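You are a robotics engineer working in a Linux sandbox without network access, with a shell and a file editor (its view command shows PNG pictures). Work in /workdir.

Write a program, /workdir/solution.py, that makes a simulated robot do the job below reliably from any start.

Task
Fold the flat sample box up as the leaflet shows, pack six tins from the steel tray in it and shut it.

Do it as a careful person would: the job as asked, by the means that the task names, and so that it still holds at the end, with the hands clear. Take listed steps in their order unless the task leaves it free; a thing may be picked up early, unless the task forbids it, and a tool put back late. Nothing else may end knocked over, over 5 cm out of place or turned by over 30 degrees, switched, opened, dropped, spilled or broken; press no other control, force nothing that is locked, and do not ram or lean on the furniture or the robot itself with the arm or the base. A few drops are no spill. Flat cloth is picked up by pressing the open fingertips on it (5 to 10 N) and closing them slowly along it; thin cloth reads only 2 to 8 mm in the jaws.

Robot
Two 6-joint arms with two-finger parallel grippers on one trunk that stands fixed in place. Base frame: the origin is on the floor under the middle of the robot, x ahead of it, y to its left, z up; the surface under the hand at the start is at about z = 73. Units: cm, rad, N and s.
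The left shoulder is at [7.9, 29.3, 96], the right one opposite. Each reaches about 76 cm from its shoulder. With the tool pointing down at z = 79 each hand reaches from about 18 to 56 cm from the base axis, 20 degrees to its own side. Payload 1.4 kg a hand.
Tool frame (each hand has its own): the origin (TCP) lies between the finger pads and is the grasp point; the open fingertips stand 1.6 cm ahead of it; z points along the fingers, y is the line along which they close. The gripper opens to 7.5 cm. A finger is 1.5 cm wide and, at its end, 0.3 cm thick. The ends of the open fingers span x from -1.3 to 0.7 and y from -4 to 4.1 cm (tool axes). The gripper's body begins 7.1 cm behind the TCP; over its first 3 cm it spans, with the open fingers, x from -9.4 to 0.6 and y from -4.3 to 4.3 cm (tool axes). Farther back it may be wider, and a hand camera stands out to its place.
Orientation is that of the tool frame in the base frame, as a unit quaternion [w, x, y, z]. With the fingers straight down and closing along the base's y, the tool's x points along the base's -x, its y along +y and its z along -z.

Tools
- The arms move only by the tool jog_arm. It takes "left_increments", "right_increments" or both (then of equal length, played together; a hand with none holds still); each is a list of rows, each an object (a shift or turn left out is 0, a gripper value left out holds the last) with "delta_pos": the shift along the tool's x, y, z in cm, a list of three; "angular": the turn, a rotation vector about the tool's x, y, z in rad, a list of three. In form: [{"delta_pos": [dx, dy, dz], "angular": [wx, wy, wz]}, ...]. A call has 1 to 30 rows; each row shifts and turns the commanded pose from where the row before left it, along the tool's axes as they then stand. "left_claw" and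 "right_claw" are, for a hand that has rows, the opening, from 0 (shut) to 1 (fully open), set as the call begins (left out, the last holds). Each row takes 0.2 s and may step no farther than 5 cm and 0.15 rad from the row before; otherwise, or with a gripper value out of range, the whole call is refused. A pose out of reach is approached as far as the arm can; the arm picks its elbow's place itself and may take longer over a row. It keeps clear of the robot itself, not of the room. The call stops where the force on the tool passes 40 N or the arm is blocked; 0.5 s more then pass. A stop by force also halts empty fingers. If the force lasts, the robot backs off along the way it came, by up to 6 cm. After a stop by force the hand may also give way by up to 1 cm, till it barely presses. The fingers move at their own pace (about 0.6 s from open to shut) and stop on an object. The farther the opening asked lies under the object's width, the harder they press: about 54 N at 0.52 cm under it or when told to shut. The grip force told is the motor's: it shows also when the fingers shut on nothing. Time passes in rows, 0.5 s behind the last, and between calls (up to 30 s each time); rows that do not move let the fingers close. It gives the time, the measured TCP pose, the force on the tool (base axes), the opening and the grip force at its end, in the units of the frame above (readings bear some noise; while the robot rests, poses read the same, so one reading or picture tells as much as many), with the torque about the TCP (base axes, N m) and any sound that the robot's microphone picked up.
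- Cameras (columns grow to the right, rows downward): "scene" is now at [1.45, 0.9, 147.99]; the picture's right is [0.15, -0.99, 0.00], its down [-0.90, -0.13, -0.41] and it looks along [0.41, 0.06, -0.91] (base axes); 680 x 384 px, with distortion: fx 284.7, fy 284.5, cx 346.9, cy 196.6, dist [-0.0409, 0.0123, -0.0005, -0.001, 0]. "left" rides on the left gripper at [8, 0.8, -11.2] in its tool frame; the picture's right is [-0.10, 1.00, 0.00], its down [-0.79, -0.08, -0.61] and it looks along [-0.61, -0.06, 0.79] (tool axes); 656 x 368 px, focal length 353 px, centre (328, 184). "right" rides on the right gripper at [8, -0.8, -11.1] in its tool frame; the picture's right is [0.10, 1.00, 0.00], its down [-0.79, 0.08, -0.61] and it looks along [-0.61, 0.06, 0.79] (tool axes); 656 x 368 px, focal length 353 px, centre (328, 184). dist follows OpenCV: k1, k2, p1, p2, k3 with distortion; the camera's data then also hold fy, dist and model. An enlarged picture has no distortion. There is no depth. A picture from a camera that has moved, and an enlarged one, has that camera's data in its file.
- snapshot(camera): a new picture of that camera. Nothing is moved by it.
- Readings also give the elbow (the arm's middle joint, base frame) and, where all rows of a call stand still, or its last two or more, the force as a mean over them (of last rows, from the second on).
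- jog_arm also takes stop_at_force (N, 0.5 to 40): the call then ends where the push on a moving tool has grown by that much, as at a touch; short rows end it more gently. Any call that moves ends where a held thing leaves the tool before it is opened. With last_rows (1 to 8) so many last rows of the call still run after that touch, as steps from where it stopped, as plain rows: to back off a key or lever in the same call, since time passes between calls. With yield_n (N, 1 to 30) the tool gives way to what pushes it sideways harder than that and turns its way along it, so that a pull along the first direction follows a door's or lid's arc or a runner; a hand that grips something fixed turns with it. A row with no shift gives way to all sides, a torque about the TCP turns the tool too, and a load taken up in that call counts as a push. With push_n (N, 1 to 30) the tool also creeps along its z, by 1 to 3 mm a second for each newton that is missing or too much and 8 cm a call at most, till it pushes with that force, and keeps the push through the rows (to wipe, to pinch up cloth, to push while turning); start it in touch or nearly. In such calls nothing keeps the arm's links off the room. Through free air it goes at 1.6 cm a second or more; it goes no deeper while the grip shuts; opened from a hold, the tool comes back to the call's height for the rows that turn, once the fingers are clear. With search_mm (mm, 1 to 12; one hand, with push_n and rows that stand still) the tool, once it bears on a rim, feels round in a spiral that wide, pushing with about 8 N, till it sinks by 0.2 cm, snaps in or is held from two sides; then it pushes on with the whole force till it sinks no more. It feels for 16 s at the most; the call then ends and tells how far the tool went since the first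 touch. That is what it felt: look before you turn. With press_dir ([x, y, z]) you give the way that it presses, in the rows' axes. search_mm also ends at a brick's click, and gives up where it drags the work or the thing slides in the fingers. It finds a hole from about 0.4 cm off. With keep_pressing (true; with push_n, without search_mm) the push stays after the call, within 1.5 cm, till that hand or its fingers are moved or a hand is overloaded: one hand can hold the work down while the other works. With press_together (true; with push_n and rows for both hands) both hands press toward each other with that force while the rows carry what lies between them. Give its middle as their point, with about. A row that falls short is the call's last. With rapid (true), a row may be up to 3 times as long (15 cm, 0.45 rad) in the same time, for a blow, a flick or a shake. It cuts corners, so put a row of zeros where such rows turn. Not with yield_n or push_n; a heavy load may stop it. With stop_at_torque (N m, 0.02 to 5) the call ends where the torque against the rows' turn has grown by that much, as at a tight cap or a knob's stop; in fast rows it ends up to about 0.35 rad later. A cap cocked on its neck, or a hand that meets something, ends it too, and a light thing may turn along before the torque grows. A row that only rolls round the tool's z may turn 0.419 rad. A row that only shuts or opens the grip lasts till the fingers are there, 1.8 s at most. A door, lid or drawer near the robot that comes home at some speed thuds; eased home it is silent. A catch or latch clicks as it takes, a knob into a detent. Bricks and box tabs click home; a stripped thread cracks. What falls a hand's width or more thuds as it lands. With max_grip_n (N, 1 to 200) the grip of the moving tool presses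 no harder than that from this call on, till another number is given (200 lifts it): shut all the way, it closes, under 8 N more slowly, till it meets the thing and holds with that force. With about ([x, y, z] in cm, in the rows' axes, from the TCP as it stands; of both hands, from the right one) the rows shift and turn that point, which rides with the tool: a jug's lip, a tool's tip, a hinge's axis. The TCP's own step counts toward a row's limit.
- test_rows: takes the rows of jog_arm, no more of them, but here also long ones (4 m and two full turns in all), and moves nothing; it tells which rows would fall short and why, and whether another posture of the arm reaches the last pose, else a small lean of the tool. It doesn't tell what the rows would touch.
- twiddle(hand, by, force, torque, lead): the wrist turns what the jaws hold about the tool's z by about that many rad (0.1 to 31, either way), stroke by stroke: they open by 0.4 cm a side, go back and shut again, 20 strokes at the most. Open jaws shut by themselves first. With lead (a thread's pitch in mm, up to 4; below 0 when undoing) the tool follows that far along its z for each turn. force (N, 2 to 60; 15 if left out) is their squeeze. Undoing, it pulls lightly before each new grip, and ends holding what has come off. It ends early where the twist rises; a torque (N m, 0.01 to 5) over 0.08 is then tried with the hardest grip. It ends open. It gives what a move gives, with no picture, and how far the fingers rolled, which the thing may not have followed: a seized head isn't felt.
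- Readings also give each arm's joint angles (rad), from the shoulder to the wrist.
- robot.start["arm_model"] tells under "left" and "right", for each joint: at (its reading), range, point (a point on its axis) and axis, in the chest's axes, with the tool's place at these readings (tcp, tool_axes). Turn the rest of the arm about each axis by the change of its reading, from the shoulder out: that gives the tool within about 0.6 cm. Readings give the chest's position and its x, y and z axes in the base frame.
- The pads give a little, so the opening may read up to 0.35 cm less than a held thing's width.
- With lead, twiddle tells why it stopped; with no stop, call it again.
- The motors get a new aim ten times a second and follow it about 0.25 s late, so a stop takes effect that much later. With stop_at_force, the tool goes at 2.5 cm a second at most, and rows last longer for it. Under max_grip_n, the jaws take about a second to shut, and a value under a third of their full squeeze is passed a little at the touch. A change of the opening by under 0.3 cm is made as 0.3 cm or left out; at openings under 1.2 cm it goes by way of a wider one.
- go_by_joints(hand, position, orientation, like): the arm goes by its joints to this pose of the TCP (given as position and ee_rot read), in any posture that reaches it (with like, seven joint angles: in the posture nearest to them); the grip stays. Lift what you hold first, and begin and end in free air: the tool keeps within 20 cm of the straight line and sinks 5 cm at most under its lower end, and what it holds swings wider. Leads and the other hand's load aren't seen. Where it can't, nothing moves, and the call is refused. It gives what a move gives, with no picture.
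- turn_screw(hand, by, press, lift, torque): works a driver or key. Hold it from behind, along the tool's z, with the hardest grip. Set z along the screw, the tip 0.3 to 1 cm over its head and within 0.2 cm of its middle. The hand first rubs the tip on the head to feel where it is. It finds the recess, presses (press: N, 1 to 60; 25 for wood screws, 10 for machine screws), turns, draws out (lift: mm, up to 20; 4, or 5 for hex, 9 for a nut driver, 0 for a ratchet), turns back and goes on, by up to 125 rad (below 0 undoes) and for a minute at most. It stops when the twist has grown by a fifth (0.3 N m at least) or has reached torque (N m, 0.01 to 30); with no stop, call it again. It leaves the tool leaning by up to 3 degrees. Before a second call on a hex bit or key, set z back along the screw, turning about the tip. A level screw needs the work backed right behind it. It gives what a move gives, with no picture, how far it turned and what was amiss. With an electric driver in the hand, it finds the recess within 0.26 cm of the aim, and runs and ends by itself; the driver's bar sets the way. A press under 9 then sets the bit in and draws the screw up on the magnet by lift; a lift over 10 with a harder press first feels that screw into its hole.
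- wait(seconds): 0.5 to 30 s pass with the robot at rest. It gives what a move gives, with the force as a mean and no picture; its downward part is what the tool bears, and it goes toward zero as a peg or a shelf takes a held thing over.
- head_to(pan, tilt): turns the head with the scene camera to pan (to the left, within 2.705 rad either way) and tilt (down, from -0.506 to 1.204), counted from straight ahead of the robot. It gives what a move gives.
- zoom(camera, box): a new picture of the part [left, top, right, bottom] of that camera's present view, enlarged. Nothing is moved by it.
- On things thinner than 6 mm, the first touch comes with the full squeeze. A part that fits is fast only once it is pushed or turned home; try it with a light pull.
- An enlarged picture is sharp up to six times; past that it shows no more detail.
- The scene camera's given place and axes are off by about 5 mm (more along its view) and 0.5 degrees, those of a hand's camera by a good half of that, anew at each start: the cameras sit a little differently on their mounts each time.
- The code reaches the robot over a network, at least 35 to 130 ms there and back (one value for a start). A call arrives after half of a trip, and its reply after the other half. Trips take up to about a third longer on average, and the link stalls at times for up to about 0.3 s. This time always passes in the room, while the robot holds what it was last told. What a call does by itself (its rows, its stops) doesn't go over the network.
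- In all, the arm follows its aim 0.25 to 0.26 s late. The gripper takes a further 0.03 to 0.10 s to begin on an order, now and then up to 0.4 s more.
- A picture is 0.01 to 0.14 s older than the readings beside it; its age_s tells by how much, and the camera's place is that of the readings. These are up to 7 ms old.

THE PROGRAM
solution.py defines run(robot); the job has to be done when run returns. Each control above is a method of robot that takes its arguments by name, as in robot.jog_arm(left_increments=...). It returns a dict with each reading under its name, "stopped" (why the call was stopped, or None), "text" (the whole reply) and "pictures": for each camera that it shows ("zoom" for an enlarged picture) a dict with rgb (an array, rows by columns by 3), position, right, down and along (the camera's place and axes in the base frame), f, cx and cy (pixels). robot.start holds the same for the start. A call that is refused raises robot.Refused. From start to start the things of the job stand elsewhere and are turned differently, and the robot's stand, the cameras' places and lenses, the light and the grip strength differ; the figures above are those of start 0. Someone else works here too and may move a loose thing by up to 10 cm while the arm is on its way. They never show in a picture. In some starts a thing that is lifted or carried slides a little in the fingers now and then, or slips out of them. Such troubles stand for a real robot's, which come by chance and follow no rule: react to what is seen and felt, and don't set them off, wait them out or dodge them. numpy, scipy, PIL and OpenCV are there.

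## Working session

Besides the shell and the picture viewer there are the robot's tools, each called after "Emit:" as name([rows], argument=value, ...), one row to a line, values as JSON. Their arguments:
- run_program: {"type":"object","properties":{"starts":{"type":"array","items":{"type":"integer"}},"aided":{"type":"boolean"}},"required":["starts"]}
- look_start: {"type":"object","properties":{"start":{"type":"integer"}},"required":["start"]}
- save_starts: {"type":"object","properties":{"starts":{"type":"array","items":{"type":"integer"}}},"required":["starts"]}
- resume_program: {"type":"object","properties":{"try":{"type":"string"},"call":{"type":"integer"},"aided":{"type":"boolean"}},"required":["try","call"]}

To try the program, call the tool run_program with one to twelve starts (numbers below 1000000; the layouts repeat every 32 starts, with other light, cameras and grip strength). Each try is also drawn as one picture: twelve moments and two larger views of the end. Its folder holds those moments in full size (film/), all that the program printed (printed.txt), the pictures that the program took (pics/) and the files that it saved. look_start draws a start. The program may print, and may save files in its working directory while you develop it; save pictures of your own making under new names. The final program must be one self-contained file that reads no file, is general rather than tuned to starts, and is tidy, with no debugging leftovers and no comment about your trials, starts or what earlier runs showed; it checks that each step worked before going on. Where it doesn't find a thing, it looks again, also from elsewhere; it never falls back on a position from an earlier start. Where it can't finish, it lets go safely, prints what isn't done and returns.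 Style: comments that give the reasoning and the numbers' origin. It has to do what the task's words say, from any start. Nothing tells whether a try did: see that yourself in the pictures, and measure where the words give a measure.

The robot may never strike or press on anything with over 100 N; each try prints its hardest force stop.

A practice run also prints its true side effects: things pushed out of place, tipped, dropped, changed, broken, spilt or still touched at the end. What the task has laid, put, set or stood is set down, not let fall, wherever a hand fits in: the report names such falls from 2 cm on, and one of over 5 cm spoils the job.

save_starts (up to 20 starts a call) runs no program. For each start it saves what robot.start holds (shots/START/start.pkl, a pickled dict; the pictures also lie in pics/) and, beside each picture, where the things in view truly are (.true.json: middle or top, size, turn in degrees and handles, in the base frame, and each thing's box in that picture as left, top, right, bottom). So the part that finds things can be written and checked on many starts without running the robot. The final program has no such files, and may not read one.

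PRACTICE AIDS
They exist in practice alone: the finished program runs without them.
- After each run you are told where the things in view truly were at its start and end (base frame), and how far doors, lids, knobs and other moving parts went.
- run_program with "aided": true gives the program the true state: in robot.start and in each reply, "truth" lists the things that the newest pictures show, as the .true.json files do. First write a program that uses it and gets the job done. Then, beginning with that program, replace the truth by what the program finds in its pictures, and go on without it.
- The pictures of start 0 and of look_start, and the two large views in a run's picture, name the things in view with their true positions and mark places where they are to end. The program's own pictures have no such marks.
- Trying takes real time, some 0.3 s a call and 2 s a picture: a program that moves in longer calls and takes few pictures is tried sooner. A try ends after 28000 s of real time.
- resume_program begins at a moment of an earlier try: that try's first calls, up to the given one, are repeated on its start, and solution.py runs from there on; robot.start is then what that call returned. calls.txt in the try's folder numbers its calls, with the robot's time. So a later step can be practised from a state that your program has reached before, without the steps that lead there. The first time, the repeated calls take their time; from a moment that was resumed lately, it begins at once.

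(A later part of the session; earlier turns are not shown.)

Emit:
run_program(starts=[0,2,4,6,9,10,13,14,19,20,23,30], aided=true)

```text
start 0: the program ran to its end; ended at 1418 s after 901 calls; force stops 8, the hardest at 43 N; side effects: none; picture: runs/065_start0/film.png
truly, at the start (base frame, cm): flat sample box middle [35.2, -18.2, 73.1], turned -163.0 degrees; tin middle [34.5, 10.6, 74.5], turned -73.0 degrees; flat sample box inside top [35.3, -18.3, 73.3], turned -163.0 degrees; tin middle [41.5, 7.7, 74.5], turned -50.0 degrees; tin middle [37.4, 17.6, 74.5], turned -27.0 degrees; tin middle [44.5, 14.7, 74.5], turned -4.0 degrees; tin middle [40.4, 24.7, 74.5], turned 19.0 degrees; tin middle [47.4, 21.7, 74.5], turned 42.0 degrees; steel tray middle [40.9, 16.2, 73.6], turned -23.0 degrees; flat sample box wall top middle [31.5, -5.8, 73.1], turned to -0.0 degrees (shut 90.0, open 0.0); flat sample box inner wall middle [30.7, -3.2, 73.1], turned to 0.0 degrees (shut 90.0, open 0.0); flat sample box front wall middle [32.3, -8.5, 73.1], turned to -0.0 degrees (shut 90.0, open 0.0); flat sample box right front ear middle [20.7, -11.9, 73.1], turned to -0.0 degrees (shut 90.0, open 0.0); flat sample box right side middle [23.6, -21.7, 73.1], turned to 0.0 degrees (shut 90.0, open 0.0); flat sample box left front ear middle [43.8, -4.8, 73.1], turned to -0.0 degrees (shut 90.0, open 0.0); flat sample box left side middle [46.8, -14.6, 73.1], turned to 0.0 degrees (shut 90.0, open 0.0)
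truly, at the end (base frame, cm): flat sample box middle [40.6, -22.0, 73.1], turned 180.0 degrees; tin middle [40.6, -25.2, 74.4], turned 172.0 degrees; flat sample box inside top [40.6, -22.2, 73.3], turned 180.0 degrees; tin middle [35.0, -19.2, 74.4], turned 9.0 degrees; tin middle [45.5, -19.5, 74.4], turned -12.0 degrees; tin middle [45.5, -25.5, 74.4], turned -19.0 degrees; tin middle [40.5, -19.7, 74.4], turned 54.0 degrees; tin middle [34.7, -25.2, 74.4], turned 14.0 degrees; flat sample box lid flap middle [40.5, -48.1, 82.6], turned to 44.8 degrees (shut 90.0, open 0.0); flat sample box right lid wing middle [31.5, -40.2, 79.8], turned to 93.9 degrees (shut 90.0, open 0.0); flat sample box lid middle [40.6, -40.7, 78.0], turned to -2.1 degrees (shut 90.0, open 0.0); flat sample box left lid wing middle [49.6, -40.3, 79.8], turned to 94.2 degrees (shut 90.0, open 0.0); flat sample box right back ear middle [33.7, -29.3, 75.6], turned to 90.1 degrees (shut 90.0, open 0.0); flat sample box back wall middle [40.6, -31.9, 74.2], turned to 24.7 degrees (shut 90.0, open 0.0); flat sample box left back ear middle [47.5, -29.3, 75.6], turned to 90.0 degrees (shut 90.0, open 0.0); flat sample box right side middle [30.9, -22.0, 75.6], turned to 89.2 degrees (shut 90.0, open 0.0)
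truly, parts that move: flat sample box wall top turns from 90 (shut) to 0 (open) degrees: -0 at the start, -0.4 to 90 on the way, 88.2 at the end; flat sample box inner wall turns from 90 (shut) to 0 (open) degrees: 0 at the start, 0 to 111 on the way, 91 at the end; flat sample box front wall turns from 90 (shut) to 0 (open) degrees: -0 at the start, -5.9 to 90.5 on the way, 89.4 at the end; flat sample box right front ear turns from 90 (shut) to 0 (open) degrees: -0 at the start, -18.5 to 158 on the way, 89.6 at the end; flat sample box right side turns from 90 (shut) to 0 (open) degrees: 0 at the start, 0 to 145.5 on the way, 89.2 at the end; flat sample box left front ear turns from 90 (shut) to 0 (open) degrees: -0 at the start, -20.3 to 151.7 on the way, 89.6 at the end; flat sample box left side turns from 90 (shut) to 0 (open) degrees: 0 at the start, 0 to 146.1 on the way, 89.5 at the end; flat sample box right lid wing turns from 90 (shut) to 0 (open) degrees: 0 at the start, 0 to 172 on the way, 93.9 at the end
While raising the near side: stopped in row 1 (right hand): the force on the tool passed its limit at 40 N (the readings are from after the stop); the commanded pose is now the measured one.
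While raising the near side: stopped in row 1 (right hand): the force on the tool passed its limit at 40 N (the readings are from after the stop); the commanded pose is now the measured one.
While raising the near side: stopped in row 1 (right hand): the force on the tool passed its limit at 40 N (the readings are from after the stop); the commanded pose is now the measured one.
While raising the near side: stopped in row 1 (right hand): the force on the tool passed its limit at 40 N (the readings are from after the stop); the commanded pose is now the measured one.
While raising the near side: stopped in row 1 (right hand): the force on the tool passed its limit at 40 N (the readings are from after the stop); the commanded pose is now the measured one.
While raising the near side: stopped in row 1 (right hand): the force on the tool passed its limit at 40 N (the readings are from after the stop); the commanded pose is now the measured one.
While folding the far wing in: stopped in row 1 (right hand): the force on the tool passed its limit at 40 N (the readings are from after the stop); the commanded pose is now the measured one.
While folding the far wing in: stopped in row 7 (right hand): the force on the tool passed its limit at 43 N (the readings are from after the stop); the commanded pose is now the measured one.
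While shutting the lid: no clear way for the right hand.
While shutting the lid: the box is not as it was.
While shutting the lid: the hands can't reach the box for this.
While shutting the lid: the hands can't reach the box for this.
While shutting the lid: the hands can't reach the box for this.
While shutting the lid: the hands can't reach the box for this.
While shutting the lid: the hands can't reach the box for this.
While shutting the lid: the hands can't reach the box for this.
Failed at shutting the lid. Not done: shutting the lid.

start 2: the program crashed; ended at 526 s after 336 calls; force stops 1, the hardest at 40 N; side effects: sample box is still touched; sample box front is still touched; sample box inner is still touched; picture: runs/065_start2/film.png
truly, at the start (base frame, cm): flat sample box middle [45.8, -8.0, 73.1], turned 164.0 degrees; tin middle [52.4, 33.0, 74.5], turned 86.0 degrees; tin middle [41.7, 32.8, 74.5], turned 155.0 degrees; tin middle [47.2, 27.6, 74.5], turned 132.0 degrees; tin middle [41.9, 22.1, 74.5], turned 178.0 degrees; tin middle [46.9, 38.3, 74.5], turned 109.0 degrees; tin middle [36.4, 27.3, 74.5], turned -159.0 degrees; flat sample box right side middle [34.1, -4.7, 73.1], turned to 0.0 degrees (shut 90.0, open 0.0); flat sample box right front ear middle [36.8, 5.1, 73.1], turned to -0.0 degrees (shut 90.0, open 0.0); flat sample box right back ear middle [31.4, -14.4, 73.1], turned to 0.0 degrees (shut 90.0, open 0.0); steel tray middle [44.4, 30.2, 73.6], turned 136.0 degrees; flat sample box front wall middle [48.5, 1.8, 73.1], turned to -0.0 degrees (shut 90.0, open 0.0); flat sample box wall top middle [49.2, 4.5, 73.1], turned to -0.0 degrees (shut 90.0, open 0.0); flat sample box inner wall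 middle [50.0, 7.1, 73.1], turned to -0.0 degrees (shut 90.0, open 0.0); flat sample box back wall middle [43.0, -17.7, 73.1], turned to -0.0 degrees (shut 90.0, open 0.0); flat sample box right lid wing middle [29.7, -24.3, 73.1], turned to 0.0 degrees (shut 90.0, open 0.0)
truly, at the end (base frame, cm): flat sample box middle [40.0, -22.8, 73.1], turned -170.0 degrees; tin middle [52.4, 33.0, 74.5], turned 86.0 degrees; flat sample box inside top [40.1, -22.9, 73.3], turned -170.0 degrees; tin middle [41.7, 32.8, 74.5], turned 155.0 degrees; tin middle [47.2, 27.6, 74.5], turned 132.0 degrees; tin middle [46.9, 38.3, 74.5], turned 109.0 degrees; flat sample box wall top middle [38.7, -14.9, 78.1], turned to 79.6 degrees (shut 90.0, open 0.0); flat sample box inner wall middle [39.1, -17.4, 77.2], turned to 42.3 degrees (shut 90.0, open 0.0); flat sample box front wall middle [38.7, -14.9, 75.6], turned to 82.7 degrees (shut 90.0, open 0.0); flat sample box back wall middle [41.7, -32.8, 73.2], turned to 0.1 degrees (shut 90.0, open 0.0); flat sample box right front ear middle [32.3, -16.8, 75.5], turned to 92.2 degrees (shut 90.0, open 0.0); flat sample box left back ear middle [48.1, -29.2, 75.5], turned to 81.4 degrees (shut 90.0, open 0.0); flat sample box left front ear middle [45.4, -14.5, 75.5], turned to 91.8 degrees (shut 90.0, open 0.0); flat sample box right back ear middle [34.6, -31.5, 75.5], turned to 81.7 degrees (shut 90.0, open 0.0); flat sample box left side middle [49.5, -21.2, 75.6], turned to 91.6 degrees (shut 90.0, open 0.0); flat sample box right side middle [30.6, -24.4, 75.6], turned to 91.7 degrees (shut 90.0, open 0.0)
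truly, parts that move: flat sample box right side turns from 90 (shut) to 0 (open) degrees: 0 at the start, 0 to 147.1 on the way, 91.7 at the end; flat sample box right front ear turns from 90 (shut) to 0 (open) degrees: -0 at the start, -23 to 154.7 on the way, 92.2 at the end; flat sample box right back ear turns from 90 (shut) to 0 (open) degrees: 0 at the start, -23.2 to 157.1 on the way, 81.7 at the end; flat sample box front wall turns from 90 (shut) to 0 (open) degrees: -0 at the start, -3.2 to 90.2 on the way, 82.7 at the end; flat sample box wall top turns from 90 (shut) to 0 (open) degrees: -0 at the start, -0.5 to 102.4 on the way, 79.6 at the end; flat sample box inner wall turns from 90 (shut) to 0 (open) degrees: -0 at the start, -0.1 to 42.7 on the way, 42.3 at the end; flat sample box back wall turns from 90 (shut) to 0 (open) degrees: -0 at the start, -0.7 to 0.3 on the way, 0.1 at the end; flat sample box right lid wing turns from 90 (shut) to 0 (open) degrees: 0 at the start, 0 to 0.1 on the way, 0.1 at the end
File "<frozen runpy>", line 88, in _run_code
  File "solution.py", line 2487, in run
    try: _run(robot)
         ~~~~^^^^^^^
  File "solution.py", line 2376, in run
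    job.pursue(*steps[0])
    ~~~~~~~~~~^^^^^^^^^^^
  File "solution.py", line 2395, in <lambda>
    old=getattr(cls,name);setattr(cls,name,lambda s,*a,**k:f(old,s,*a,**k))
                                                           ~^^^^^^^^^^^^^^
  File "solution.py", line 2471, in _
    return old(s,what,att,*a)
  File "solution.py", line 2212, in pursue
    attempt()
    ~~~~~~~^^
  File "solution.py", line 2468, in att
    try: attempt()
         ~~~~~~~^^
  File "solution.py", line 2303, in double_front
    (lambda: self.fold_in_jaws("rim"), self.scoop_front, self.bend_front, self.roll_front)[self.front_progress()]()
    ~~~~~~~~~~~~~~~~~~~~~~~~~~~~~~~~~~~~~~~~~~~~~~~~~~~~~~~~~~~~~~~~~~~~~~~~~~~~~~~~~~~~~~~~~~~~~~~~~~~~~~~~~~~~~^^
  File "solution.py", line 2293, in roll_front
    self.roll(push)
    ~~~~~~~~~^^^^^^
  File "solution.py", line 1878, in roll
    self.lead(push, range(4, len(push.normals)), most)
    ~~~~~~~~~^^^^^^^^^^^^^^^^^^^^^^^^^^^^^^^^^^^^^^^^^
  File "solution.py", line 1855, in lead
    self.steer({hand: pose}, **{hand + "_claw": push.stages[k].opening / OPEN}, max_grip_n=30)
    ~~~~~~~~~~^^^^^^^^^^^^^^^^^^^^^^^^^^^^^^^^^^^^^^^^^^^^^^^^^^^^^^^^^^^^^^^^^^^^^^^^^^^^^^^^
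  File "solution.py", line 1111, in steer
    return self.play(paths, speed, **options)
           ~~~~~~~~~^^^^^^^^^^^^^^^^^^^^^^^^^
  File "solution.py", line 2395, in <lambda>
    old=getattr(cls,name);setattr(cls,name,lambda s,*a,**k:f(old,s,*a,**k))
                                                           ~^^^^^^^^^^^^^^
  File "solution.py", line 2411, in _
    try: return old(s,paths,speed,**kw)
                ~~~^^^^^^^^^^^^^^^^^^^^
  File "solution.py", line 1049, in play
    return self.play({hand: poses[first + int(freed[1]):] for hand, poses in rows.items()}, 1.05 * speed, resumes - 1, **options)
           ~~~~~~~~~^^^^^^^^^^^^^^^^^^^^^^^^^^^^^^^^^^^^^^^^^^^^^^^^^^^^^^^^^^^^^^^^^^^^^^^^^^^^^^^^^^^^^^^^^^^^^^^^^^^^^^^^^^^^^
  File "solution.py", line 2395, in <lambda>
    old=getattr(cls,name);setattr(cls,name,lambda s,*a,**k:f(old,s,*a,**k))
                                                           ~^^^^^^^^^^^^^^
TypeError: _() takes 4 positional arguments but 5 were given

start 4: the program crashed; ended at 536 s after 336 calls; force stops 0; side effects: sample box is still touched; sample box front is still touched; sample box inner is still touched; picture: runs/065_start4/film.png
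truly, at the start (base frame, cm): flat sample box middle [50.8, -13.6, 73.1], turned -172.0 degrees; tin middle [44.3, 9.3, 74.5], turned -46.0 degrees; flat sample box inside top [50.9, -13.8, 73.3], turned -172.0 degrees; tin middle [50.8, 25.0, 74.5], turned 69.0 degrees; tin middle [43.8, 16.9, 74.5], turned 0.0 degrees; tin middle [43.3, 24.5, 74.5], turned 46.0 degrees; tin middle [51.4, 17.4, 74.5], turned 23.0 degrees; tin middle [51.9, 9.9, 74.5], turned -23.0 degrees; flat sample box right front ear middle [37.5, -5.1, 73.1], turned to -0.0 degrees (shut 90.0, open 0.0); flat sample box right side middle [38.8, -15.2, 73.1], turned to 0.0 degrees (shut 90.0, open 0.0); steel tray middle [47.6, 17.2, 73.6], turned 4.0 degrees; flat sample box front wall middle [49.5, -3.6, 73.1], turned to -0.0 degrees (shut 90.0, open 0.0); flat sample box wall top middle [49.1, -0.8, 73.1], turned to -0.0 degrees (shut 90.0, open 0.0); flat sample box inner wall middle [48.7, 1.9, 73.1], turned to -0.0 degrees (shut 90.0, open 0.0); flat sample box right back ear middle [40.2, -25.2, 73.1], turned to 0.0 degrees (shut 90.0, open 0.0); flat sample box back wall middle [52.2, -23.6, 73.1], turned to -0.0 degrees (shut 90.0, open 0.0)
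truly, at the end (base frame, cm): flat sample box middle [42.8, -22.8, 73.1], turned -172.0 degrees; tin middle [44.3, 9.3, 74.5], turned -46.0 degrees; flat sample box inside top [42.8, -23.0, 73.3], turned -172.0 degrees; tin middle [50.8, 25.0, 74.5], turned 69.0 degrees; tin middle [43.8, 16.9, 74.5], turned 0.0 degrees; tin middle [43.3, 24.5, 74.5], turned 46.0 degrees; tin middle [51.4, 17.4, 74.5], turned 23.0 degrees; tin middle [51.9, 9.9, 74.5], turned -23.0 degrees; flat sample box wall top middle [41.7, -14.9, 78.1], turned to 78.1 degrees (shut 90.0, open 0.0); flat sample box inner wall middle [42.0, -17.4, 77.3], turned to 42.6 degrees (shut 90.0, open 0.0); flat sample box front wall middle [41.7, -14.9, 75.6], turned to 81.9 degrees (shut 90.0, open 0.0); flat sample box right back ear middle [37.1, -31.4, 75.5], turned to 81.7 degrees (shut 90.0, open 0.0); flat sample box back wall middle [44.2, -32.9, 73.2], turned to 0.1 degrees (shut 90.0, open 0.0); flat sample box right side middle [33.3, -24.2, 75.6], turned to 92.0 degrees (shut 90.0, open 0.0); flat sample box left back ear middle [50.8, -29.5, 75.6], turned to 80.5 degrees (shut 90.0, open 0.0); flat sample box left side middle [52.4, -21.5, 75.6], turned to 89.7 degrees (shut 90.0, open 0.0)
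truly, parts that move: flat sample box right front ear turns from 90 (shut) to 0 (open) degrees: -0 at the start, -21 to 158 on the way, 95 at the end; flat sample box right side turns from 90 (shut) to 0 (open) degrees: 0 at the start, 0 to 146.5 on the way, 92 at the end; flat sample box front wall turns from 90 (shut) to 0 (open) degrees: -0 at the start, -1.5 to 90.1 on the way, 81.9 at the end; flat sample box wall top turns from 90 (shut) to 0 (open) degrees: -0 at the start, -0.5 to 95.6 on the way, 78.1 at the end; flat sample box inner wall turns from 90 (shut) to 0 (open) degrees: -0 at the start, -0 to 42.6 on the way, 42.6 at the end; flat sample box right back ear turns from 90 (shut) to 0 (open) degrees: 0 at the start, -21.2 to 158 on the way, 81.7 at the end; flat sample box back wall turns from 90 (shut) to 0 (open) degrees: -0 at the start, -0.2 to 0.4 on the way, 0.1 at the end; flat sample box right lid wing turns from 90 (shut) to 0 (open) degrees: 0 at the start, 0 to 0.1 on the way, 0 at the end
File "<frozen runpy>", line 88, in _run_code
  File "solution.py", line 2487, in run
    try: _run(robot)
         ~~~~^^^^^^^
  File "solution.py", line 2376, in run
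    job.pursue(*steps[0])
    ~~~~~~~~~~^^^^^^^^^^^
  File "solution.py", line 2395, in <lambda>
    old=getattr(cls,name);setattr(cls,name,lambda s,*a,**k:f(old,s,*a,**k))
                                                           ~^^^^^^^^^^^^^^
  File "solution.py", line 2471, in _
    return old(s,what,att,*a)
  File "solution.py", line 2212, in pursue
    attempt()
    ~~~~~~~^^
  File "solution.py", line 2468, in att
    try: attempt()
         ~~~~~~~^^
  File "solution.py", line 2303, in double_front
    (lambda: self.fold_in_jaws("rim"), self.scoop_front, self.bend_front, self.roll_front)[self.front_progress()]()
    ~~~~~~~~~~~~~~~~~~~~~~~~~~~~~~~~~~~~~~~~~~~~~~~~~~~~~~~~~~~~~~~~~~~~~~~~~~~~~~~~~~~~~~~~~~~~~~~~~~~~~~~~~~~~~^^
  File "solution.py", line 2293, in roll_front
    self.roll(push)
    ~~~~~~~~~^^^^^^
  File "solution.py", line 1878, in roll
    self.lead(push, range(4, len(push.normals)), most)
    ~~~~~~~~~^^^^^^^^^^^^^^^^^^^^^^^^^^^^^^^^^^^^^^^^^
  File "solution.py", line 1855, in lead
    self.steer({hand: pose}, **{hand + "_claw": push.stages[k].opening / OPEN}, max_grip_n=30)
    ~~~~~~~~~~^^^^^^^^^^^^^^^^^^^^^^^^^^^^^^^^^^^^^^^^^^^^^^^^^^^^^^^^^^^^^^^^^^^^^^^^^^^^^^^^
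  File "solution.py", line 1111, in steer
    return self.play(paths, speed, **options)
           ~~~~~~~~~^^^^^^^^^^^^^^^^^^^^^^^^^
  File "solution.py", line 2395, in <lambda>
    old=getattr(cls,name);setattr(cls,name,lambda s,*a,**k:f(old,s,*a,**k))
                                                           ~^^^^^^^^^^^^^^
  File "solution.py", line 2411, in _
    try: return old(s,paths,speed,**kw)
                ~~~^^^^^^^^^^^^^^^^^^^^
  File "solution.py", line 1049, in play
    return self.play({hand: poses[first + int(freed[1]):] for hand, poses in rows.items()}, 1.05 * speed, resumes - 1, **options)
           ~~~~~~~~~^^^^^^^^^^^^^^^^^^^^^^^^^^^^^^^^^^^^^^^^^^^^^^^^^^^^^^^^^^^^^^^^^^^^^^^^^^^^^^^^^^^^^^^^^^^^^^^^^^^^^^^^^^^^^
  File "solution.py", line 2395, in <lambda>
    old=getattr(cls,name);setattr(cls,name,lambda s,*a,**k:f(old,s,*a,**k))
                                                           ~^^^^^^^^^^^^^^
TypeError: _() takes 4 positional arguments but 5 were given

start 6: the program ran to its end; ended at 1329 s after 862 calls; force stops 2, the hardest at 40 N; side effects: none; picture: runs/065_start6/film.png
truly, at the start (base frame, cm): flat sample box middle [42.6, -9.8, 73.1], turned 174.0 degrees; tin middle [56.7, 31.0, 74.5], turned 122.0 degrees; flat sample box inside top [42.6, -9.9, 73.3], turned 174.0 degrees; tin middle [65.7, 25.2, 74.5], turned 53.0 degrees; tin middle [49.3, 29.3, 74.5], turned 168.0 degrees; tin middle [50.9, 21.9, 74.5], turned 145.0 degrees; tin middle [64.1, 32.6, 74.5], turned 76.0 degrees; tin middle [58.3, 23.6, 74.5], turned 99.0 degrees; flat sample box right front ear middle [31.6, 1.6, 73.1], turned to -0.0 degrees (shut 90.0, open 0.0); flat sample box right side middle [30.5, -8.6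, 73.1], turned to -0.0 degrees (shut 90.0, open 0.0); flat sample box front wall middle [43.6, 0.3, 73.1], turned to -0.0 degrees (shut 90.0, open 0.0); flat sample box wall top middle [43.9, 3.1, 73.1], turned to -0.0 degrees (shut 90.0, open 0.0); flat sample box inner wall middle [44.1, 5.8, 73.1], turned to -0.0 degrees (shut 90.0, open 0.0); flat sample box right back ear middle [29.6, -18.6, 73.1], turned to 0.0 degrees (shut 90.0, open 0.0); flat sample box back wall middle [41.6, -19.8, 73.1], turned to -0.0 degrees (shut 90.0, open 0.0); flat sample box right lid wing middle [29.6, -28.6, 73.1], turned to 0.0 degrees (shut 90.0, open 0.0)
truly, at the end (base frame, cm): flat sample box middle [43.5, -9.8, 73.1], turned 178.0 degrees; tin middle [48.5, -13.2, 74.4], turned 99.0 degrees; flat sample box inside top [43.5, -9.9, 73.3], turned 178.0 degrees; tin middle [42.8, -12.8, 74.4], turned -148.0 degrees; tin middle [37.4, -13.1, 74.4], turned -8.0 degrees; tin middle [48.9, -7.3, 74.4], turned 46.0 degrees; tin middle [43.1, -7.2, 74.4], turned 14.0 degrees; tin middle [37.6, -6.6, 74.4], turned 94.0 degrees; flat sample box lid flap middle [42.8, -34.1, 85.4], turned to 44.9 degrees (shut 90.0, open 0.0); flat sample box right lid wing middle [33.8, -26.6, 81.4], turned to 89.9 degrees (shut 90.0, open 0.0); flat sample box lid middle [43.0, -27.6, 79.6], turned to -0.7 degrees (shut 90.0, open 0.0); flat sample box left lid wing middle [52.1, -27.1, 81.4], turned to 93.9 degrees (shut 90.0, open 0.0); flat sample box right back ear middle [36.0, -16.9, 75.9], turned to 90.0 degrees (shut 90.0, open 0.0); flat sample box back wall middle [43.2, -19.5, 74.5], turned to 32.9 degrees (shut 90.0, open 0.0); steel tray middle [57.5, 27.3, 73.6], turned 103.0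 degrees; flat sample box left back ear middle [50.5, -17.0, 75.9], turned to 95.8 degrees (shut 90.0, open 0.0)
truly, parts that move: flat sample box right front ear turns from 90 (shut) to 0 (open) degrees: -0 at the start, -21.6 to 160.8 on the way, 86 at the end; flat sample box right side turns from 90 (shut) to 0 (open) degrees: -0 at the start, -0 to 146.6 on the way, 82.5 at the end; flat sample box front wall turns from 90 (shut) to 0 (open) degrees: -0 at the start, -3.2 to 90.4 on the way, 12.6 at the end; flat sample box wall top turns from 90 (shut) to 0 (open) degrees: -0 at the start, -0.5 to 87.2 on the way, 42.3 at the end; flat sample box inner wall turns from 90 (shut) to 0 (open) degrees: -0 at the start, -0.1 to 111.8 on the way, 66.2 at the end; flat sample box right back ear turns from 90 (shut) to 0 (open) degrees: 0 at the start, -21.8 to 172 on the way, 90 at the end; flat sample box back wall turns from 90 (shut) to 0 (open) degrees: -0 at the start, -0.2 to 36 on the way, 32.9 at the end; flat sample box right lid wing turns from 90 (shut) to 0 (open) degrees: 0 at the start, 0 to 170.9 on the way, 89.9 at the end
While raising the near side: stopped in row 1 (right hand): the force on the tool passed its limit at 40 N (the readings are from after the stop); the commanded pose is now the measured one.
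While raising the far side: stopped in row 1 (right hand): the force on the tool passed its limit at 40 N (the readings are from after the stop); the commanded pose is now the measured one.
While shutting the lid: the box is not as it was.
While shutting the lid: nothing to press on.
While shutting the lid: nothing to press on.
While shutting the lid: the box is not as it was.
Failed at finding the box. Not done: shutting the lid.

start 9: the program ran to its end; ended at 670 s after 472 calls; force stops 2, the hardest at 40 N; side effects: none; picture: runs/065_start9/film.png
truly, at the start (base frame, cm): flat sample box middle [38.7, -15.8, 73.1], turned -158.0 degrees; tin middle [39.0, 19.3, 74.5], turned -158.0 degrees; flat sample box inside top [38.7, -16.0, 73.3], turned -158.0 degrees; tin middle [38.6, 26.9, 74.5], turned 156.0 degrees; tin middle [46.2, 27.2, 74.5], turned 133.0 degrees; tin middle [46.9, 12.0, 74.5], turned -135.0 degrees; tin middle [46.6, 19.6, 74.5], turned 179.0 degrees; tin middle [39.3, 11.7, 74.5], turned -112.0 degrees; flat sample box front wall middle [34.9, -6.4, 73.1], turned to -0.0 degrees (shut 90.0, open 0.0); flat sample box wall top middle [33.9, -3.8, 73.1], turned to -0.0 degrees (shut 90.0, open 0.0); flat sample box right front ear middle [23.6, -10.7, 73.1], turned to -0.0 degrees (shut 90.0, open 0.0); flat sample box inner wall middle [32.9, -1.3, 73.1], turned to 0.0 degrees (shut 90.0, open 0.0); flat sample box right side middle [27.4, -20.3, 73.1], turned to 0.0 degrees (shut 90.0, open 0.0); flat sample box left front ear middle [46.1, -1.8, 73.1], turned to -0.0 degrees (shut 90.0, open 0.0); flat sample box left side middle [49.9, -11.3, 73.1], turned to 0.0 degrees (shut 90.0, open 0.0); flat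 sample box back wall middle [42.4, -25.2, 73.1], turned to -0.0 degrees (shut 90.0, open 0.0)
truly, at the end (base frame, cm): flat sample box middle [40.3, -22.0, 73.2], turned -169.0 degrees; tin middle [39.0, 19.3, 74.5], turned -158.0 degrees; flat sample box inside top [40.3, -22.1, 73.3], turned -169.0 degrees; tin middle [38.6, 26.9, 74.5], turned 156.0 degrees; tin middle [46.2, 27.2, 74.5], turned 133.0 degrees; tin middle [46.9, 12.0, 74.5], turned -135.0 degrees; tin middle [46.6, 19.6, 74.5], turned 179.0 degrees; tin middle [39.3, 11.7, 74.5], turned -112.0 degrees; flat sample box right lid wing middle [33.1, -43.7, 73.2], turned to 0.1 degrees (shut 90.0, open 0.0); flat sample box right back ear middle [34.6, -30.9, 75.9], turned to 82.0 degrees (shut 90.0, open 0.0); flat sample box lid middle [43.9, -41.4, 73.2], turned to -0.2 degrees (shut 90.0, open 0.0); flat sample box lid flap middle [45.6, -50.4, 73.2], turned to 0.0 degrees (shut 90.0, open 0.0); flat sample box back wall middle [42.1, -31.9, 73.2], turned to 0.2 degrees (shut 90.0, open 0.0); flat sample box right side middle [30.5, -23.8, 75.6], turned to 82.6 degrees (shut 90.0, open 0.0); flat sample box left back ear middle [48.9, -28.2, 76.0], turned to 81.8 degrees (shut 90.0, open 0.0); steel tray middle [42.8, 19.4, 73.6], turned -177.0 degrees
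truly, parts that move: flat sample box front wall turns from 90 (shut) to 0 (open) degrees: -0 at the start, -4.6 to 0.3 on the way, -0 at the end; flat sample box wall top turns from 90 (shut) to 0 (open) degrees: -0 at the start, -0.4 to 34 on the way, 10.8 at the end; flat sample box right front ear turns from 90 (shut) to 0 (open) degrees: -0 at the start, -19.7 to 156.8 on the way, 80.5 at the end; flat sample box inner wall turns from 90 (shut) to 0 (open) degrees: 0 at the start, -0.3 to 23 on the way, 5.7 at the end; flat sample box right side turns from 90 (shut) to 0 (open) degrees: 0 at the start, 0 to 146 on the way, 82.6 at the end; flat sample box left front ear turns from 90 (shut) to 0 (open) degrees: -0 at the start, -11.1 to 154.5 on the way, 79.1 at the end; flat sample box left side turns from 90 (shut) to 0 (open) degrees: 0 at the start, 0 to 142 on the way, 81.5 at the end; flat sample box back wall turns from 90 (shut) to 0 (open) degrees: -0 at the start, -0.2 to 0.4 on the way, 0.2 at the end
While raising the near side: stopped in row 1 (right hand): the force on the tool passed its limit at 40 N (the readings are from after the stop); the commanded pose is now the measured one.
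While raising the near side: stopped in row 1 (right hand): the force on the tool passed its limit at 40 N (the readings are from after the stop); the commanded pose is now the measured one.
Failed at doubling the front wall. Not done: doubling the front wall; locking the tabs; folding the far wing in; folding the near wing in; folding the flap in; pressing the far back ear home; pressing the near back ear home; packing the tins; shutting the lid.

start 10: the program crashed; ended at 564 s after 350 calls; force stops 1, the hardest at 40 N; side effects: sample box is still touched; sample box front is still touched; sample box inner is still touched; picture: runs/065_start10/film.png
truly, at the start (base frame, cm): flat sample box middle [38.3, -23.4, 73.1], turned -177.0 degrees; tin middle [41.4, 8.4, 74.5], turned 61.0 degrees; flat sample box inside top [38.3, -23.5, 73.3], turned -177.0 degrees; tin middle [51.5, 12.2, 74.5], turned 38.0 degrees; tin middle [37.7, 18.5, 74.5], turned 130.0 degrees; tin middle [48.3, 5.3, 74.5], turned 15.0 degrees; tin middle [44.6, 15.3, 74.5], turned 84.0 degrees; tin middle [34.5, 11.6, 74.5], turned 107.0 degrees; flat sample box front wall middle [37.8, -13.3, 73.1], turned to -0.0 degrees (shut 90.0, open 0.0); flat sample box wall top middle [37.7, -10.5, 73.1], turned to -0.0 degrees (shut 90.0, open 0.0); flat sample box inner wall middle [37.5, -7.7, 73.1], turned to -0.0 degrees (shut 90.0, open 0.0); flat sample box right front ear middle [25.7, -13.8, 73.1], turned to -0.0 degrees (shut 90.0, open 0.0); flat sample box right side middle [26.2, -24.0, 73.1], turned to 0.0 degrees (shut 90.0, open 0.0); flat sample box left front ear middle [49.9, -12.5, 73.1], turned to -0.0 degrees (shut 90.0, open 0.0); flat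 sample box left side middle [50.4, -22.8, 73.1], turned to 0.0 degrees (shut 90.0, open 0.0); flat sample box back wall middle [38.8, -33.5, 73.1], turned to -0.0 degrees (shut 90.0, open 0.0)
truly, at the end (base frame, cm): flat sample box middle [42.1, -23.3, 73.1], turned -175.0 degrees; tin middle [41.4, 8.4, 74.5], turned 61.0 degrees; flat sample box inside top [42.1, -23.5, 73.3], turned -175.0 degrees; tin middle [51.5, 12.2, 74.5], turned 38.0 degrees; tin middle [37.7, 18.5, 74.5], turned 130.0 degrees; tin middle [48.3, 5.3, 74.5], turned 15.0 degrees; tin middle [44.6, 15.3, 74.5], turned 84.0 degrees; tin middle [34.5, 11.6, 74.5], turned 107.0 degrees; flat sample box wall top middle [41.3, -15.3, 78.1], turned to 89.8 degrees (shut 90.0, open 0.0); flat sample box inner wall middle [41.6, -18.0, 77.7], turned to 18.5 degrees (shut 90.0, open 0.0); flat sample box front wall middle [41.3, -15.3, 75.6], turned to 81.6 degrees (shut 90.0, open 0.0); flat sample box back wall middle [43.0, -33.4, 73.1], turned to 0.1 degrees (shut 90.0, open 0.0); flat sample box right front ear middle [34.7, -17.3, 75.5], turned to 102.7 degrees (shut 90.0, open 0.0); flat sample box left back ear middle [49.7, -30.4, 75.6], turned to 80.7 degrees (shut 90.0, open 0.0); flat sample box right back ear middle [36.0, -31.6, 75.5], turned to 82.2 degrees (shut 90.0, open 0.0); flat sample box left front ear middle [48.1, -15.6, 75.6], turned to 93.8 degrees (shut 90.0, open 0.0)
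truly, parts that move: flat sample box front wall turns from 90 (shut) to 0 (open) degrees: -0 at the start, -4.6 to 88.7 on the way, 81.6 at the end; flat sample box wall top turns from 90 (shut) to 0 (open) degrees: -0 at the start, -0.3 to 97.4 on the way, 89.8 at the end; flat sample box inner wall turns from 90 (shut) to 0 (open) degrees: -0 at the start, -0 to 18.5 on the way, 18.5 at the end; flat sample box right front ear turns from 90 (shut) to 0 (open) degrees: -0 at the start, -3.8 to 153.9 on the way, 102.7 at the end; flat sample box right side turns from 90 (shut) to 0 (open) degrees: 0 at the start, 0 to 137.4 on the way, 78.2 at the end; flat sample box left front ear turns from 90 (shut) to 0 (open) degrees: -0 at the start, -22.1 to 144.8 on the way, 93.8 at the end; flat sample box left side turns from 90 (shut) to 0 (open) degrees: 0 at the start, 0 to 146.6 on the way, 81.5 at the end; flat sample box back wall turns from 90 (shut) to 0 (open) degrees: -0 at the start, -0 to 0.4 on the way, 0.1 at the end
File "<frozen runpy>", line 88, in _run_code
  File "solution.py", line 2487, in run
    try: _run(robot)
         ~~~~^^^^^^^
  File "solution.py", line 2376, in run
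    job.pursue(*steps[0])
    ~~~~~~~~~~^^^^^^^^^^^
  File "solution.py", line 2395, in <lambda>
    old=getattr(cls,name);setattr(cls,name,lambda s,*a,**k:f(old,s,*a,**k))
                                                           ~^^^^^^^^^^^^^^
  File "solution.py", line 2471, in _
    return old(s,what,att,*a)
  File "solution.py", line 2212, in pursue
    attempt()
    ~~~~~~~^^
  File "solution.py", line 2468, in att
    try: attempt()
         ~~~~~~~^^
  File "solution.py", line 2303, in double_front
    (lambda: self.fold_in_jaws("rim"), self.scoop_front, self.bend_front, self.roll_front)[self.front_progress()]()
    ~~~~~~~~~~~~~~~~~~~~~~~~~~~~~~~~~~~~~~~~~~~~~~~~~~~~~~~~~~~~~~~~~~~~~~~~~~~~~~~~~~~~~~~~~~~~~~~~~~~~~~~~~~~~~^^
  File "solution.py", line 2293, in roll_front
    self.roll(push)
    ~~~~~~~~~^^^^^^
  File "solution.py", line 1878, in roll
    self.lead(push, range(4, len(push.normals)), most)
    ~~~~~~~~~^^^^^^^^^^^^^^^^^^^^^^^^^^^^^^^^^^^^^^^^^
  File "solution.py", line 1855, in lead
    self.steer({hand: pose}, **{hand + "_claw": push.stages[k].opening / OPEN}, max_grip_n=30)
    ~~~~~~~~~~^^^^^^^^^^^^^^^^^^^^^^^^^^^^^^^^^^^^^^^^^^^^^^^^^^^^^^^^^^^^^^^^^^^^^^^^^^^^^^^^
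  File "solution.py", line 1111, in steer
    return self.play(paths, speed, **options)
           ~~~~~~~~~^^^^^^^^^^^^^^^^^^^^^^^^^
  File "solution.py", line 2395, in <lambda>
    old=getattr(cls,name);setattr(cls,name,lambda s,*a,**k:f(old,s,*a,**k))
                                                           ~^^^^^^^^^^^^^^
  File "solution.py", line 2411, in _
    try: return old(s,paths,speed,**kw)
                ~~~^^^^^^^^^^^^^^^^^^^^
  File "solution.py", line 1049, in play
    return self.play({hand: poses[first + int(freed[1]):] for hand, poses in rows.items()}, 1.05 * speed, resumes - 1, **options)
           ~~~~~~~~~^^^^^^^^^^^^^^^^^^^^^^^^^^^^^^^^^^^^^^^^^^^^^^^^^^^^^^^^^^^^^^^^^^^^^^^^^^^^^^^^^^^^^^^^^^^^^^^^^^^^^^^^^^^^^
  File "solution.py", line 2395, in <lambda>
    old=getattr(cls,name);setattr(cls,name,lambda s,*a,**k:f(old,s,*a,**k))
                                                           ~^^^^^^^^^^^^^^
TypeError: _() takes 4 positional arguments but 5 were given

start 13: the program crashed; ended at 641 s after 455 calls; force stops 1, the hardest at 40 N; side effects: sample box is still touched; sample box front is still touched; sample box inner is still touched; picture: runs/065_start13/film.png
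truly, at the start (base frame, cm): flat sample box middle [47.1, -26.9, 73.1], turned -145.0 degrees; tin middle [42.1, 14.0, 74.5], turned -38.0 degrees; flat sample box inside top [47.2, -27.1, 73.3], turned -145.0 degrees; tin middle [52.7, 16.1, 74.5], turned 31.0 degrees; tin middle [37.9, 7.7, 74.5], turned -84.0 degrees; tin middle [46.4, 20.3, 74.5], turned 8.0 degrees; tin middle [48.5, 9.8, 74.5], turned -15.0 degrees; tin middle [44.2, 3.5, 74.5], turned -61.0 degrees; flat sample box wall top middle [39.6, -16.4, 73.1], turned to -0.0 degrees (shut 90.0, open 0.0); flat sample box inner wall middle [38.1, -14.1, 73.1], turned to -0.0 degrees (shut 90.0, open 0.0); flat sample box front wall middle [41.2, -18.6, 73.1], turned to -0.0 degrees (shut 90.0, open 0.0); flat sample box right front ear middle [31.3, -25.5, 73.1], turned to -0.0 degrees (shut 90.0, open 0.0); flat sample box right side middle [37.2, -33.9, 73.1], turned to 0.0 degrees (shut 90.0, open 0.0); flat sample box left front ear middle [51.1, -11.6, 73.1], turned to -0.0 degrees (shut 90.0, open 0.0); flat sample box left side middle [57.0, -19.9, 73.1], turned to 0.0 degrees (shut 90.0, open 0.0); flat sample box back wall middle [52.9, -35.2, 73.1], turned to -0.0 degrees (shut 90.0, open 0.0)
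truly, at the end (base frame, cm): flat sample box middle [42.8, -23.1, 73.1], turned -172.0 degrees; flat sample box inside top [42.8, -23.3, 73.3], turned -172.0 degrees; tin middle [52.7, 16.1, 74.5], turned 31.0 degrees; tin middle [37.9, 7.7, 74.5], turned -84.0 degrees; tin middle [46.4, 20.3, 74.5], turned 8.0 degrees; tin middle [48.5, 9.8, 74.5], turned -15.0 degrees; tin middle [43.8, 6.5, 74.5], turned -62.0 degrees; flat sample box wall top middle [41.5, -14.6, 78.0], turned to 78.9 degrees (shut 90.0, open 0.0); flat sample box inner wall middle [41.9, -17.3, 77.8], turned to 34.4 degrees (shut 90.0, open 0.0); flat sample box front wall middle [41.6, -14.9, 75.5], turned to 74.9 degrees (shut 90.0, open 0.0); flat sample box right front ear middle [35.2, -17.7, 75.5], turned to 106.5 degrees (shut 90.0, open 0.0); flat sample box back wall middle [44.3, -33.1, 73.2], turned to 0.1 degrees (shut 90.0, open 0.0); flat sample box left front ear middle [48.4, -15.2, 75.6], turned to 96.0 degrees (shut 90.0, open 0.0); flat sample box right back ear middle [37.2, -31.8, 75.5], turned to 81.1 degrees (shut 90.0, open 0.0); flat sample box left back ear middle [50.8, -29.7, 75.6], turned to 82.5 degrees (shut 90.0, open 0.0); flat sample box right side middle [33.3, -24.5, 75.6], turned to 92.1 degrees (shut 90.0, open 0.0)
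truly, parts that move: flat sample box wall top turns from 90 (shut) to 0 (open) degrees: -0 at the start, -0.5 to 110.4 on the way, 78.9 at the end; flat sample box inner wall turns from 90 (shut) to 0 (open) degrees: -0 at the start, -0 to 42.8 on the way, 34.4 at the end; flat sample box front wall turns from 90 (shut) to 0 (open) degrees: -0 at the start, -2.3 to 87 on the way, 74.9 at the end; flat sample box right front ear turns from 90 (shut) to 0 (open) degrees: -0 at the start, -15.8 to 156.9 on the way, 106.5 at the end; flat sample box right side turns from 90 (shut) to 0 (open) degrees: 0 at the start, 0 to 143.5 on the way, 92.1 at the end; flat sample box left front ear turns from 90 (shut) to 0 (open) degrees: -0 at the start, -22.2 to 153.1 on the way, 96 at the end; flat sample box left side turns from 90 (shut) to 0 (open) degrees: 0 at the start, 0 to 146.6 on the way, 84.2 at the end; flat sample box back wall turns from 90 (shut) to 0 (open) degrees: -0 at the start, -0.4 to 0.6 on the way, 0.1 at the end
File "<frozen runpy>", line 88, in _run_code
  File "solution.py", line 2487, in run
    try: _run(robot)
         ~~~~^^^^^^^
  File "solution.py", line 2376, in run
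    job.pursue(*steps[0])
    ~~~~~~~~~~^^^^^^^^^^^
  File "solution.py", line 2395, in <lambda>
    old=getattr(cls,name);setattr(cls,name,lambda s,*a,**k:f(old,s,*a,**k))
                                                           ~^^^^^^^^^^^^^^
  File "solution.py", line 2471, in _
    return old(s,what,att,*a)
  File "solution.py", line 2212, in pursue
    attempt()
    ~~~~~~~^^
  File "solution.py", line 2468, in att
    try: attempt()
         ~~~~~~~^^
  File "solution.py", line 2303, in double_front
    (lambda: self.fold_in_jaws("rim"), self.scoop_front, self.bend_front, self.roll_front)[self.front_progress()]()
    ~~~~~~~~~~~~~~~~~~~~~~~~~~~~~~~~~~~~~~~~~~~~~~~~~~~~~~~~~~~~~~~~~~~~~~~~~~~~~~~~~~~~~~~~~~~~~~~~~~~~~~~~~~~~~^^
  File "solution.py", line 2293, in roll_front
    self.roll(push)
    ~~~~~~~~~^^^^^^
  File "solution.py", line 1878, in roll
    self.lead(push, range(4, len(push.normals)), most)
    ~~~~~~~~~^^^^^^^^^^^^^^^^^^^^^^^^^^^^^^^^^^^^^^^^^
  File "solution.py", line 1855, in lead
    self.steer({hand: pose}, **{hand + "_claw": push.stages[k].opening / OPEN}, max_grip_n=30)
    ~~~~~~~~~~^^^^^^^^^^^^^^^^^^^^^^^^^^^^^^^^^^^^^^^^^^^^^^^^^^^^^^^^^^^^^^^^^^^^^^^^^^^^^^^^
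  File "solution.py", line 1111, in steer
    return self.play(paths, speed, **options)
           ~~~~~~~~~^^^^^^^^^^^^^^^^^^^^^^^^^
  File "solution.py", line 2395, in <lambda>
    old=getattr(cls,name);setattr(cls,name,lambda s,*a,**k:f(old,s,*a,**k))
                                                           ~^^^^^^^^^^^^^^
  File "solution.py", line 2411, in _
    try: return old(s,paths,speed,**kw)
                ~~~^^^^^^^^^^^^^^^^^^^^
  File "solution.py", line 1049, in play
    return self.play({hand: poses[first + int(freed[1]):] for hand, poses in rows.items()}, 1.05 * speed, resumes - 1, **options)
           ~~~~~~~~~^^^^^^^^^^^^^^^^^^^^^^^^^^^^^^^^^^^^^^^^^^^^^^^^^^^^^^^^^^^^^^^^^^^^^^^^^^^^^^^^^^^^^^^^^^^^^^^^^^^^^^^^^^^^^
  File "solution.py", line 2395, in <lambda>
    old=getattr(cls,name);setattr(cls,name,lambda s,*a,**k:f(old,s,*a,**k))
                                                           ~^^^^^^^^^^^^^^
TypeError: _() takes 4 positional arguments but 5 were given

start 14: the program ran to its end; ended at 1103 s after 628 calls; force stops 0; side effects: none; picture: runs/065_start14/film.png
truly, at the start (base frame, cm): flat sample box middle [45.2, -5.4, 73.1], turned 155.0 degrees; tin middle [44.6, 19.5, 74.5], turned -126.0 degrees; flat sample box inside top [45.1, -5.6, 73.3], turned 155.0 degrees; tin middle [52.1, 18.3, 74.5], turned -80.0 degrees; tin middle [45.8, 27.0, 74.5], turned -149.0 degrees; tin middle [60.8, 24.6, 74.5], turned -57.0 degrees; tin middle [53.3, 25.8, 74.5], turned -103.0 degrees; tin middle [59.6, 17.1, 74.5], turned -34.0 degrees; flat sample box right back ear middle [30.0, -9.6, 73.1], turned to 0.0 degrees (shut 90.0, open 0.0); flat sample box right side middle [34.2, -0.4, 73.1], turned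 to 0.0 degrees (shut 90.0, open 0.0); flat sample box right front ear middle [38.5, 8.9, 73.1], turned to -0.0 degrees (shut 90.0, open 0.0); steel tray middle [52.7, 22.0, 73.6], turned -99.0 degrees; flat sample box right lid wing middle [26.8, -19.0, 73.1], turned to 0.0 degrees (shut 90.0, open 0.0); flat sample box back wall middle [41.0, -14.6, 73.1], turned to -0.0 degrees (shut 90.0, open 0.0); flat sample box inner wall middle [51.7, 8.8, 73.1], turned to -0.0 degrees (shut 90.0, open 0.0); flat sample box wall top middle [50.6, 6.3, 73.1], turned to -0.0 degrees (shut 90.0, open 0.0)
truly, at the end (base frame, cm): flat sample box middle [41.4, -20.4, 73.1], turned -170.0 degrees; tin middle [44.6, 19.5, 74.5], turned -126.0 degrees; flat sample box inside top [41.4, -20.5, 73.3], turned -170.0 degrees; tin middle [52.1, 18.3, 74.5], turned -80.0 degrees; tin middle [45.8, 27.0, 74.5], turned -149.0 degrees; tin middle [60.8, 24.6, 74.5], turned -57.0 degrees; tin middle [53.3, 25.8, 74.5], turned -103.0 degrees; tin middle [59.6, 17.1, 74.5], turned -34.0 degrees; flat sample box right lid wing middle [36.1, -41.7, 75.0], turned to 92.7 degrees (shut 90.0, open 0.0); flat sample box lid flap middle [46.5, -48.0, 74.7], turned to 51.3 degrees (shut 90.0, open 0.0); flat sample box right back ear middle [35.6, -28.6, 75.8], turned to 96.3 degrees (shut 90.0, open 0.0); flat sample box lid middle [45.0, -39.8, 73.1], turned to -0.0 degrees (shut 90.0, open 0.0); flat sample box back wall middle [43.2, -30.3, 73.1], turned to 0.0 degrees (shut 90.0, open 0.0); flat sample box right side middle [31.7, -22.2, 75.6], turned to 85.5 degrees (shut 90.0, open 0.0); flat sample box left lid wing middle [53.9, -38.4, 75.0], turned to 93.6 degrees (shut 90.0, open 0.0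); flat sample box left back ear middle [49.6, -26.1, 75.8], turned to 93.2 degrees (shut 90.0, open 0.0)
truly, parts that move: flat sample box right back ear turns from 90 (shut) to 0 (open) degrees: 0 at the start, -19.5 to 172 on the way, 96.3 at the end; flat sample box right side turns from 90 (shut) to 0 (open) degrees: 0 at the start, 0 to 145.8 on the way, 85.5 at the end; flat sample box right front ear turns from 90 (shut) to 0 (open) degrees: -0 at the start, -19.3 to 157.9 on the way, 85.2 at the end; flat sample box right lid wing turns from 90 (shut) to 0 (open) degrees: 0 at the start, 0 to 172 on the way, 92.7 at the end; flat sample box back wall turns from 90 (shut) to 0 (open) degrees: -0 at the start, -1.3 to 0.6 on the way, 0 at the end; flat sample box inner wall turns from 90 (shut) to 0 (open) degrees: -0 at the start, -0.1 to 120 on the way, 64.1 at the end; flat sample box wall top turns from 90 (shut) to 0 (open) degrees: -0 at the start, -0.4 to 97.6 on the way, 51.2 at the end; flat sample box lid flap turns from 90 (shut) to 0 (open) degrees: 0 at the start, 0 to 103.2 on the way, 51.3 at the end
While packing the tins: the hands can't reach the box for this.
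While packing the tins: the hands can't reach the box for this.
While packing the tins: the hands can't reach the box for this.
While packing the tins: the hands can't reach the box for this.
While packing the tins: the hands can't reach the box for this.
While packing the tins: the hands can't reach the box for this.
While packing the tins: the hands can't reach the box for this.
While packing the tins: the hands can't reach the box for this.
Failed at packing the tins. Not done: packing the tins; shutting the lid.

start 19: the program crashed; ended at 593 s after 371 calls; force stops 0; side effects: sample box is still touched; sample box front is still touched; sample box inner is still touched; picture: runs/065_start19/film.png
truly, at the start (base frame, cm): flat sample box middle [44.5, -16.5, 73.1], turned 153.0 degrees; tin middle [63.3, 21.3, 74.5], turned 85.0 degrees; flat sample box inside top [44.4, -16.7, 73.3], turned 153.0 degrees; tin middle [52.6, 21.2, 74.5], turned 154.0 degrees; tin middle [58.0, 15.8, 74.5], turned 131.0 degrees; tin middle [57.9, 26.6, 74.5], turned 108.0 degrees; tin middle [47.3, 15.7, 74.5], turned -159.0 degrees; tin middle [52.7, 10.4, 74.5], turned 177.0 degrees; flat sample box right side middle [33.7, -10.9, 73.1], turned to 0.0 degrees (shut 90.0, open 0.0); flat sample box right back ear middle [29.1, -19.9, 73.1], turned to 0.0 degrees (shut 90.0, open 0.0); flat sample box right front ear middle [38.5, -1.8, 73.1], turned to -0.0 degrees (shut 90.0, open 0.0); flat sample box back wall middle [39.8, -25.5, 73.1], turned to -0.0 degrees (shut 90.0, open 0.0); flat sample box front wall middle [49.2, -7.5, 73.1], turned to -0.0 degrees (shut 90.0, open 0.0); flat sample box right lid wing middle [25.4, -29.2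, 73.1], turned to 0.0 degrees (shut 90.0, open 0.0); flat sample box wall top middle [50.4, -5.1, 73.1], turned to -0.0 degrees (shut 90.0, open 0.0); flat sample box inner wall middle [51.7, -2.6, 73.1], turned to -0.0 degrees (shut 90.0, open 0.0)
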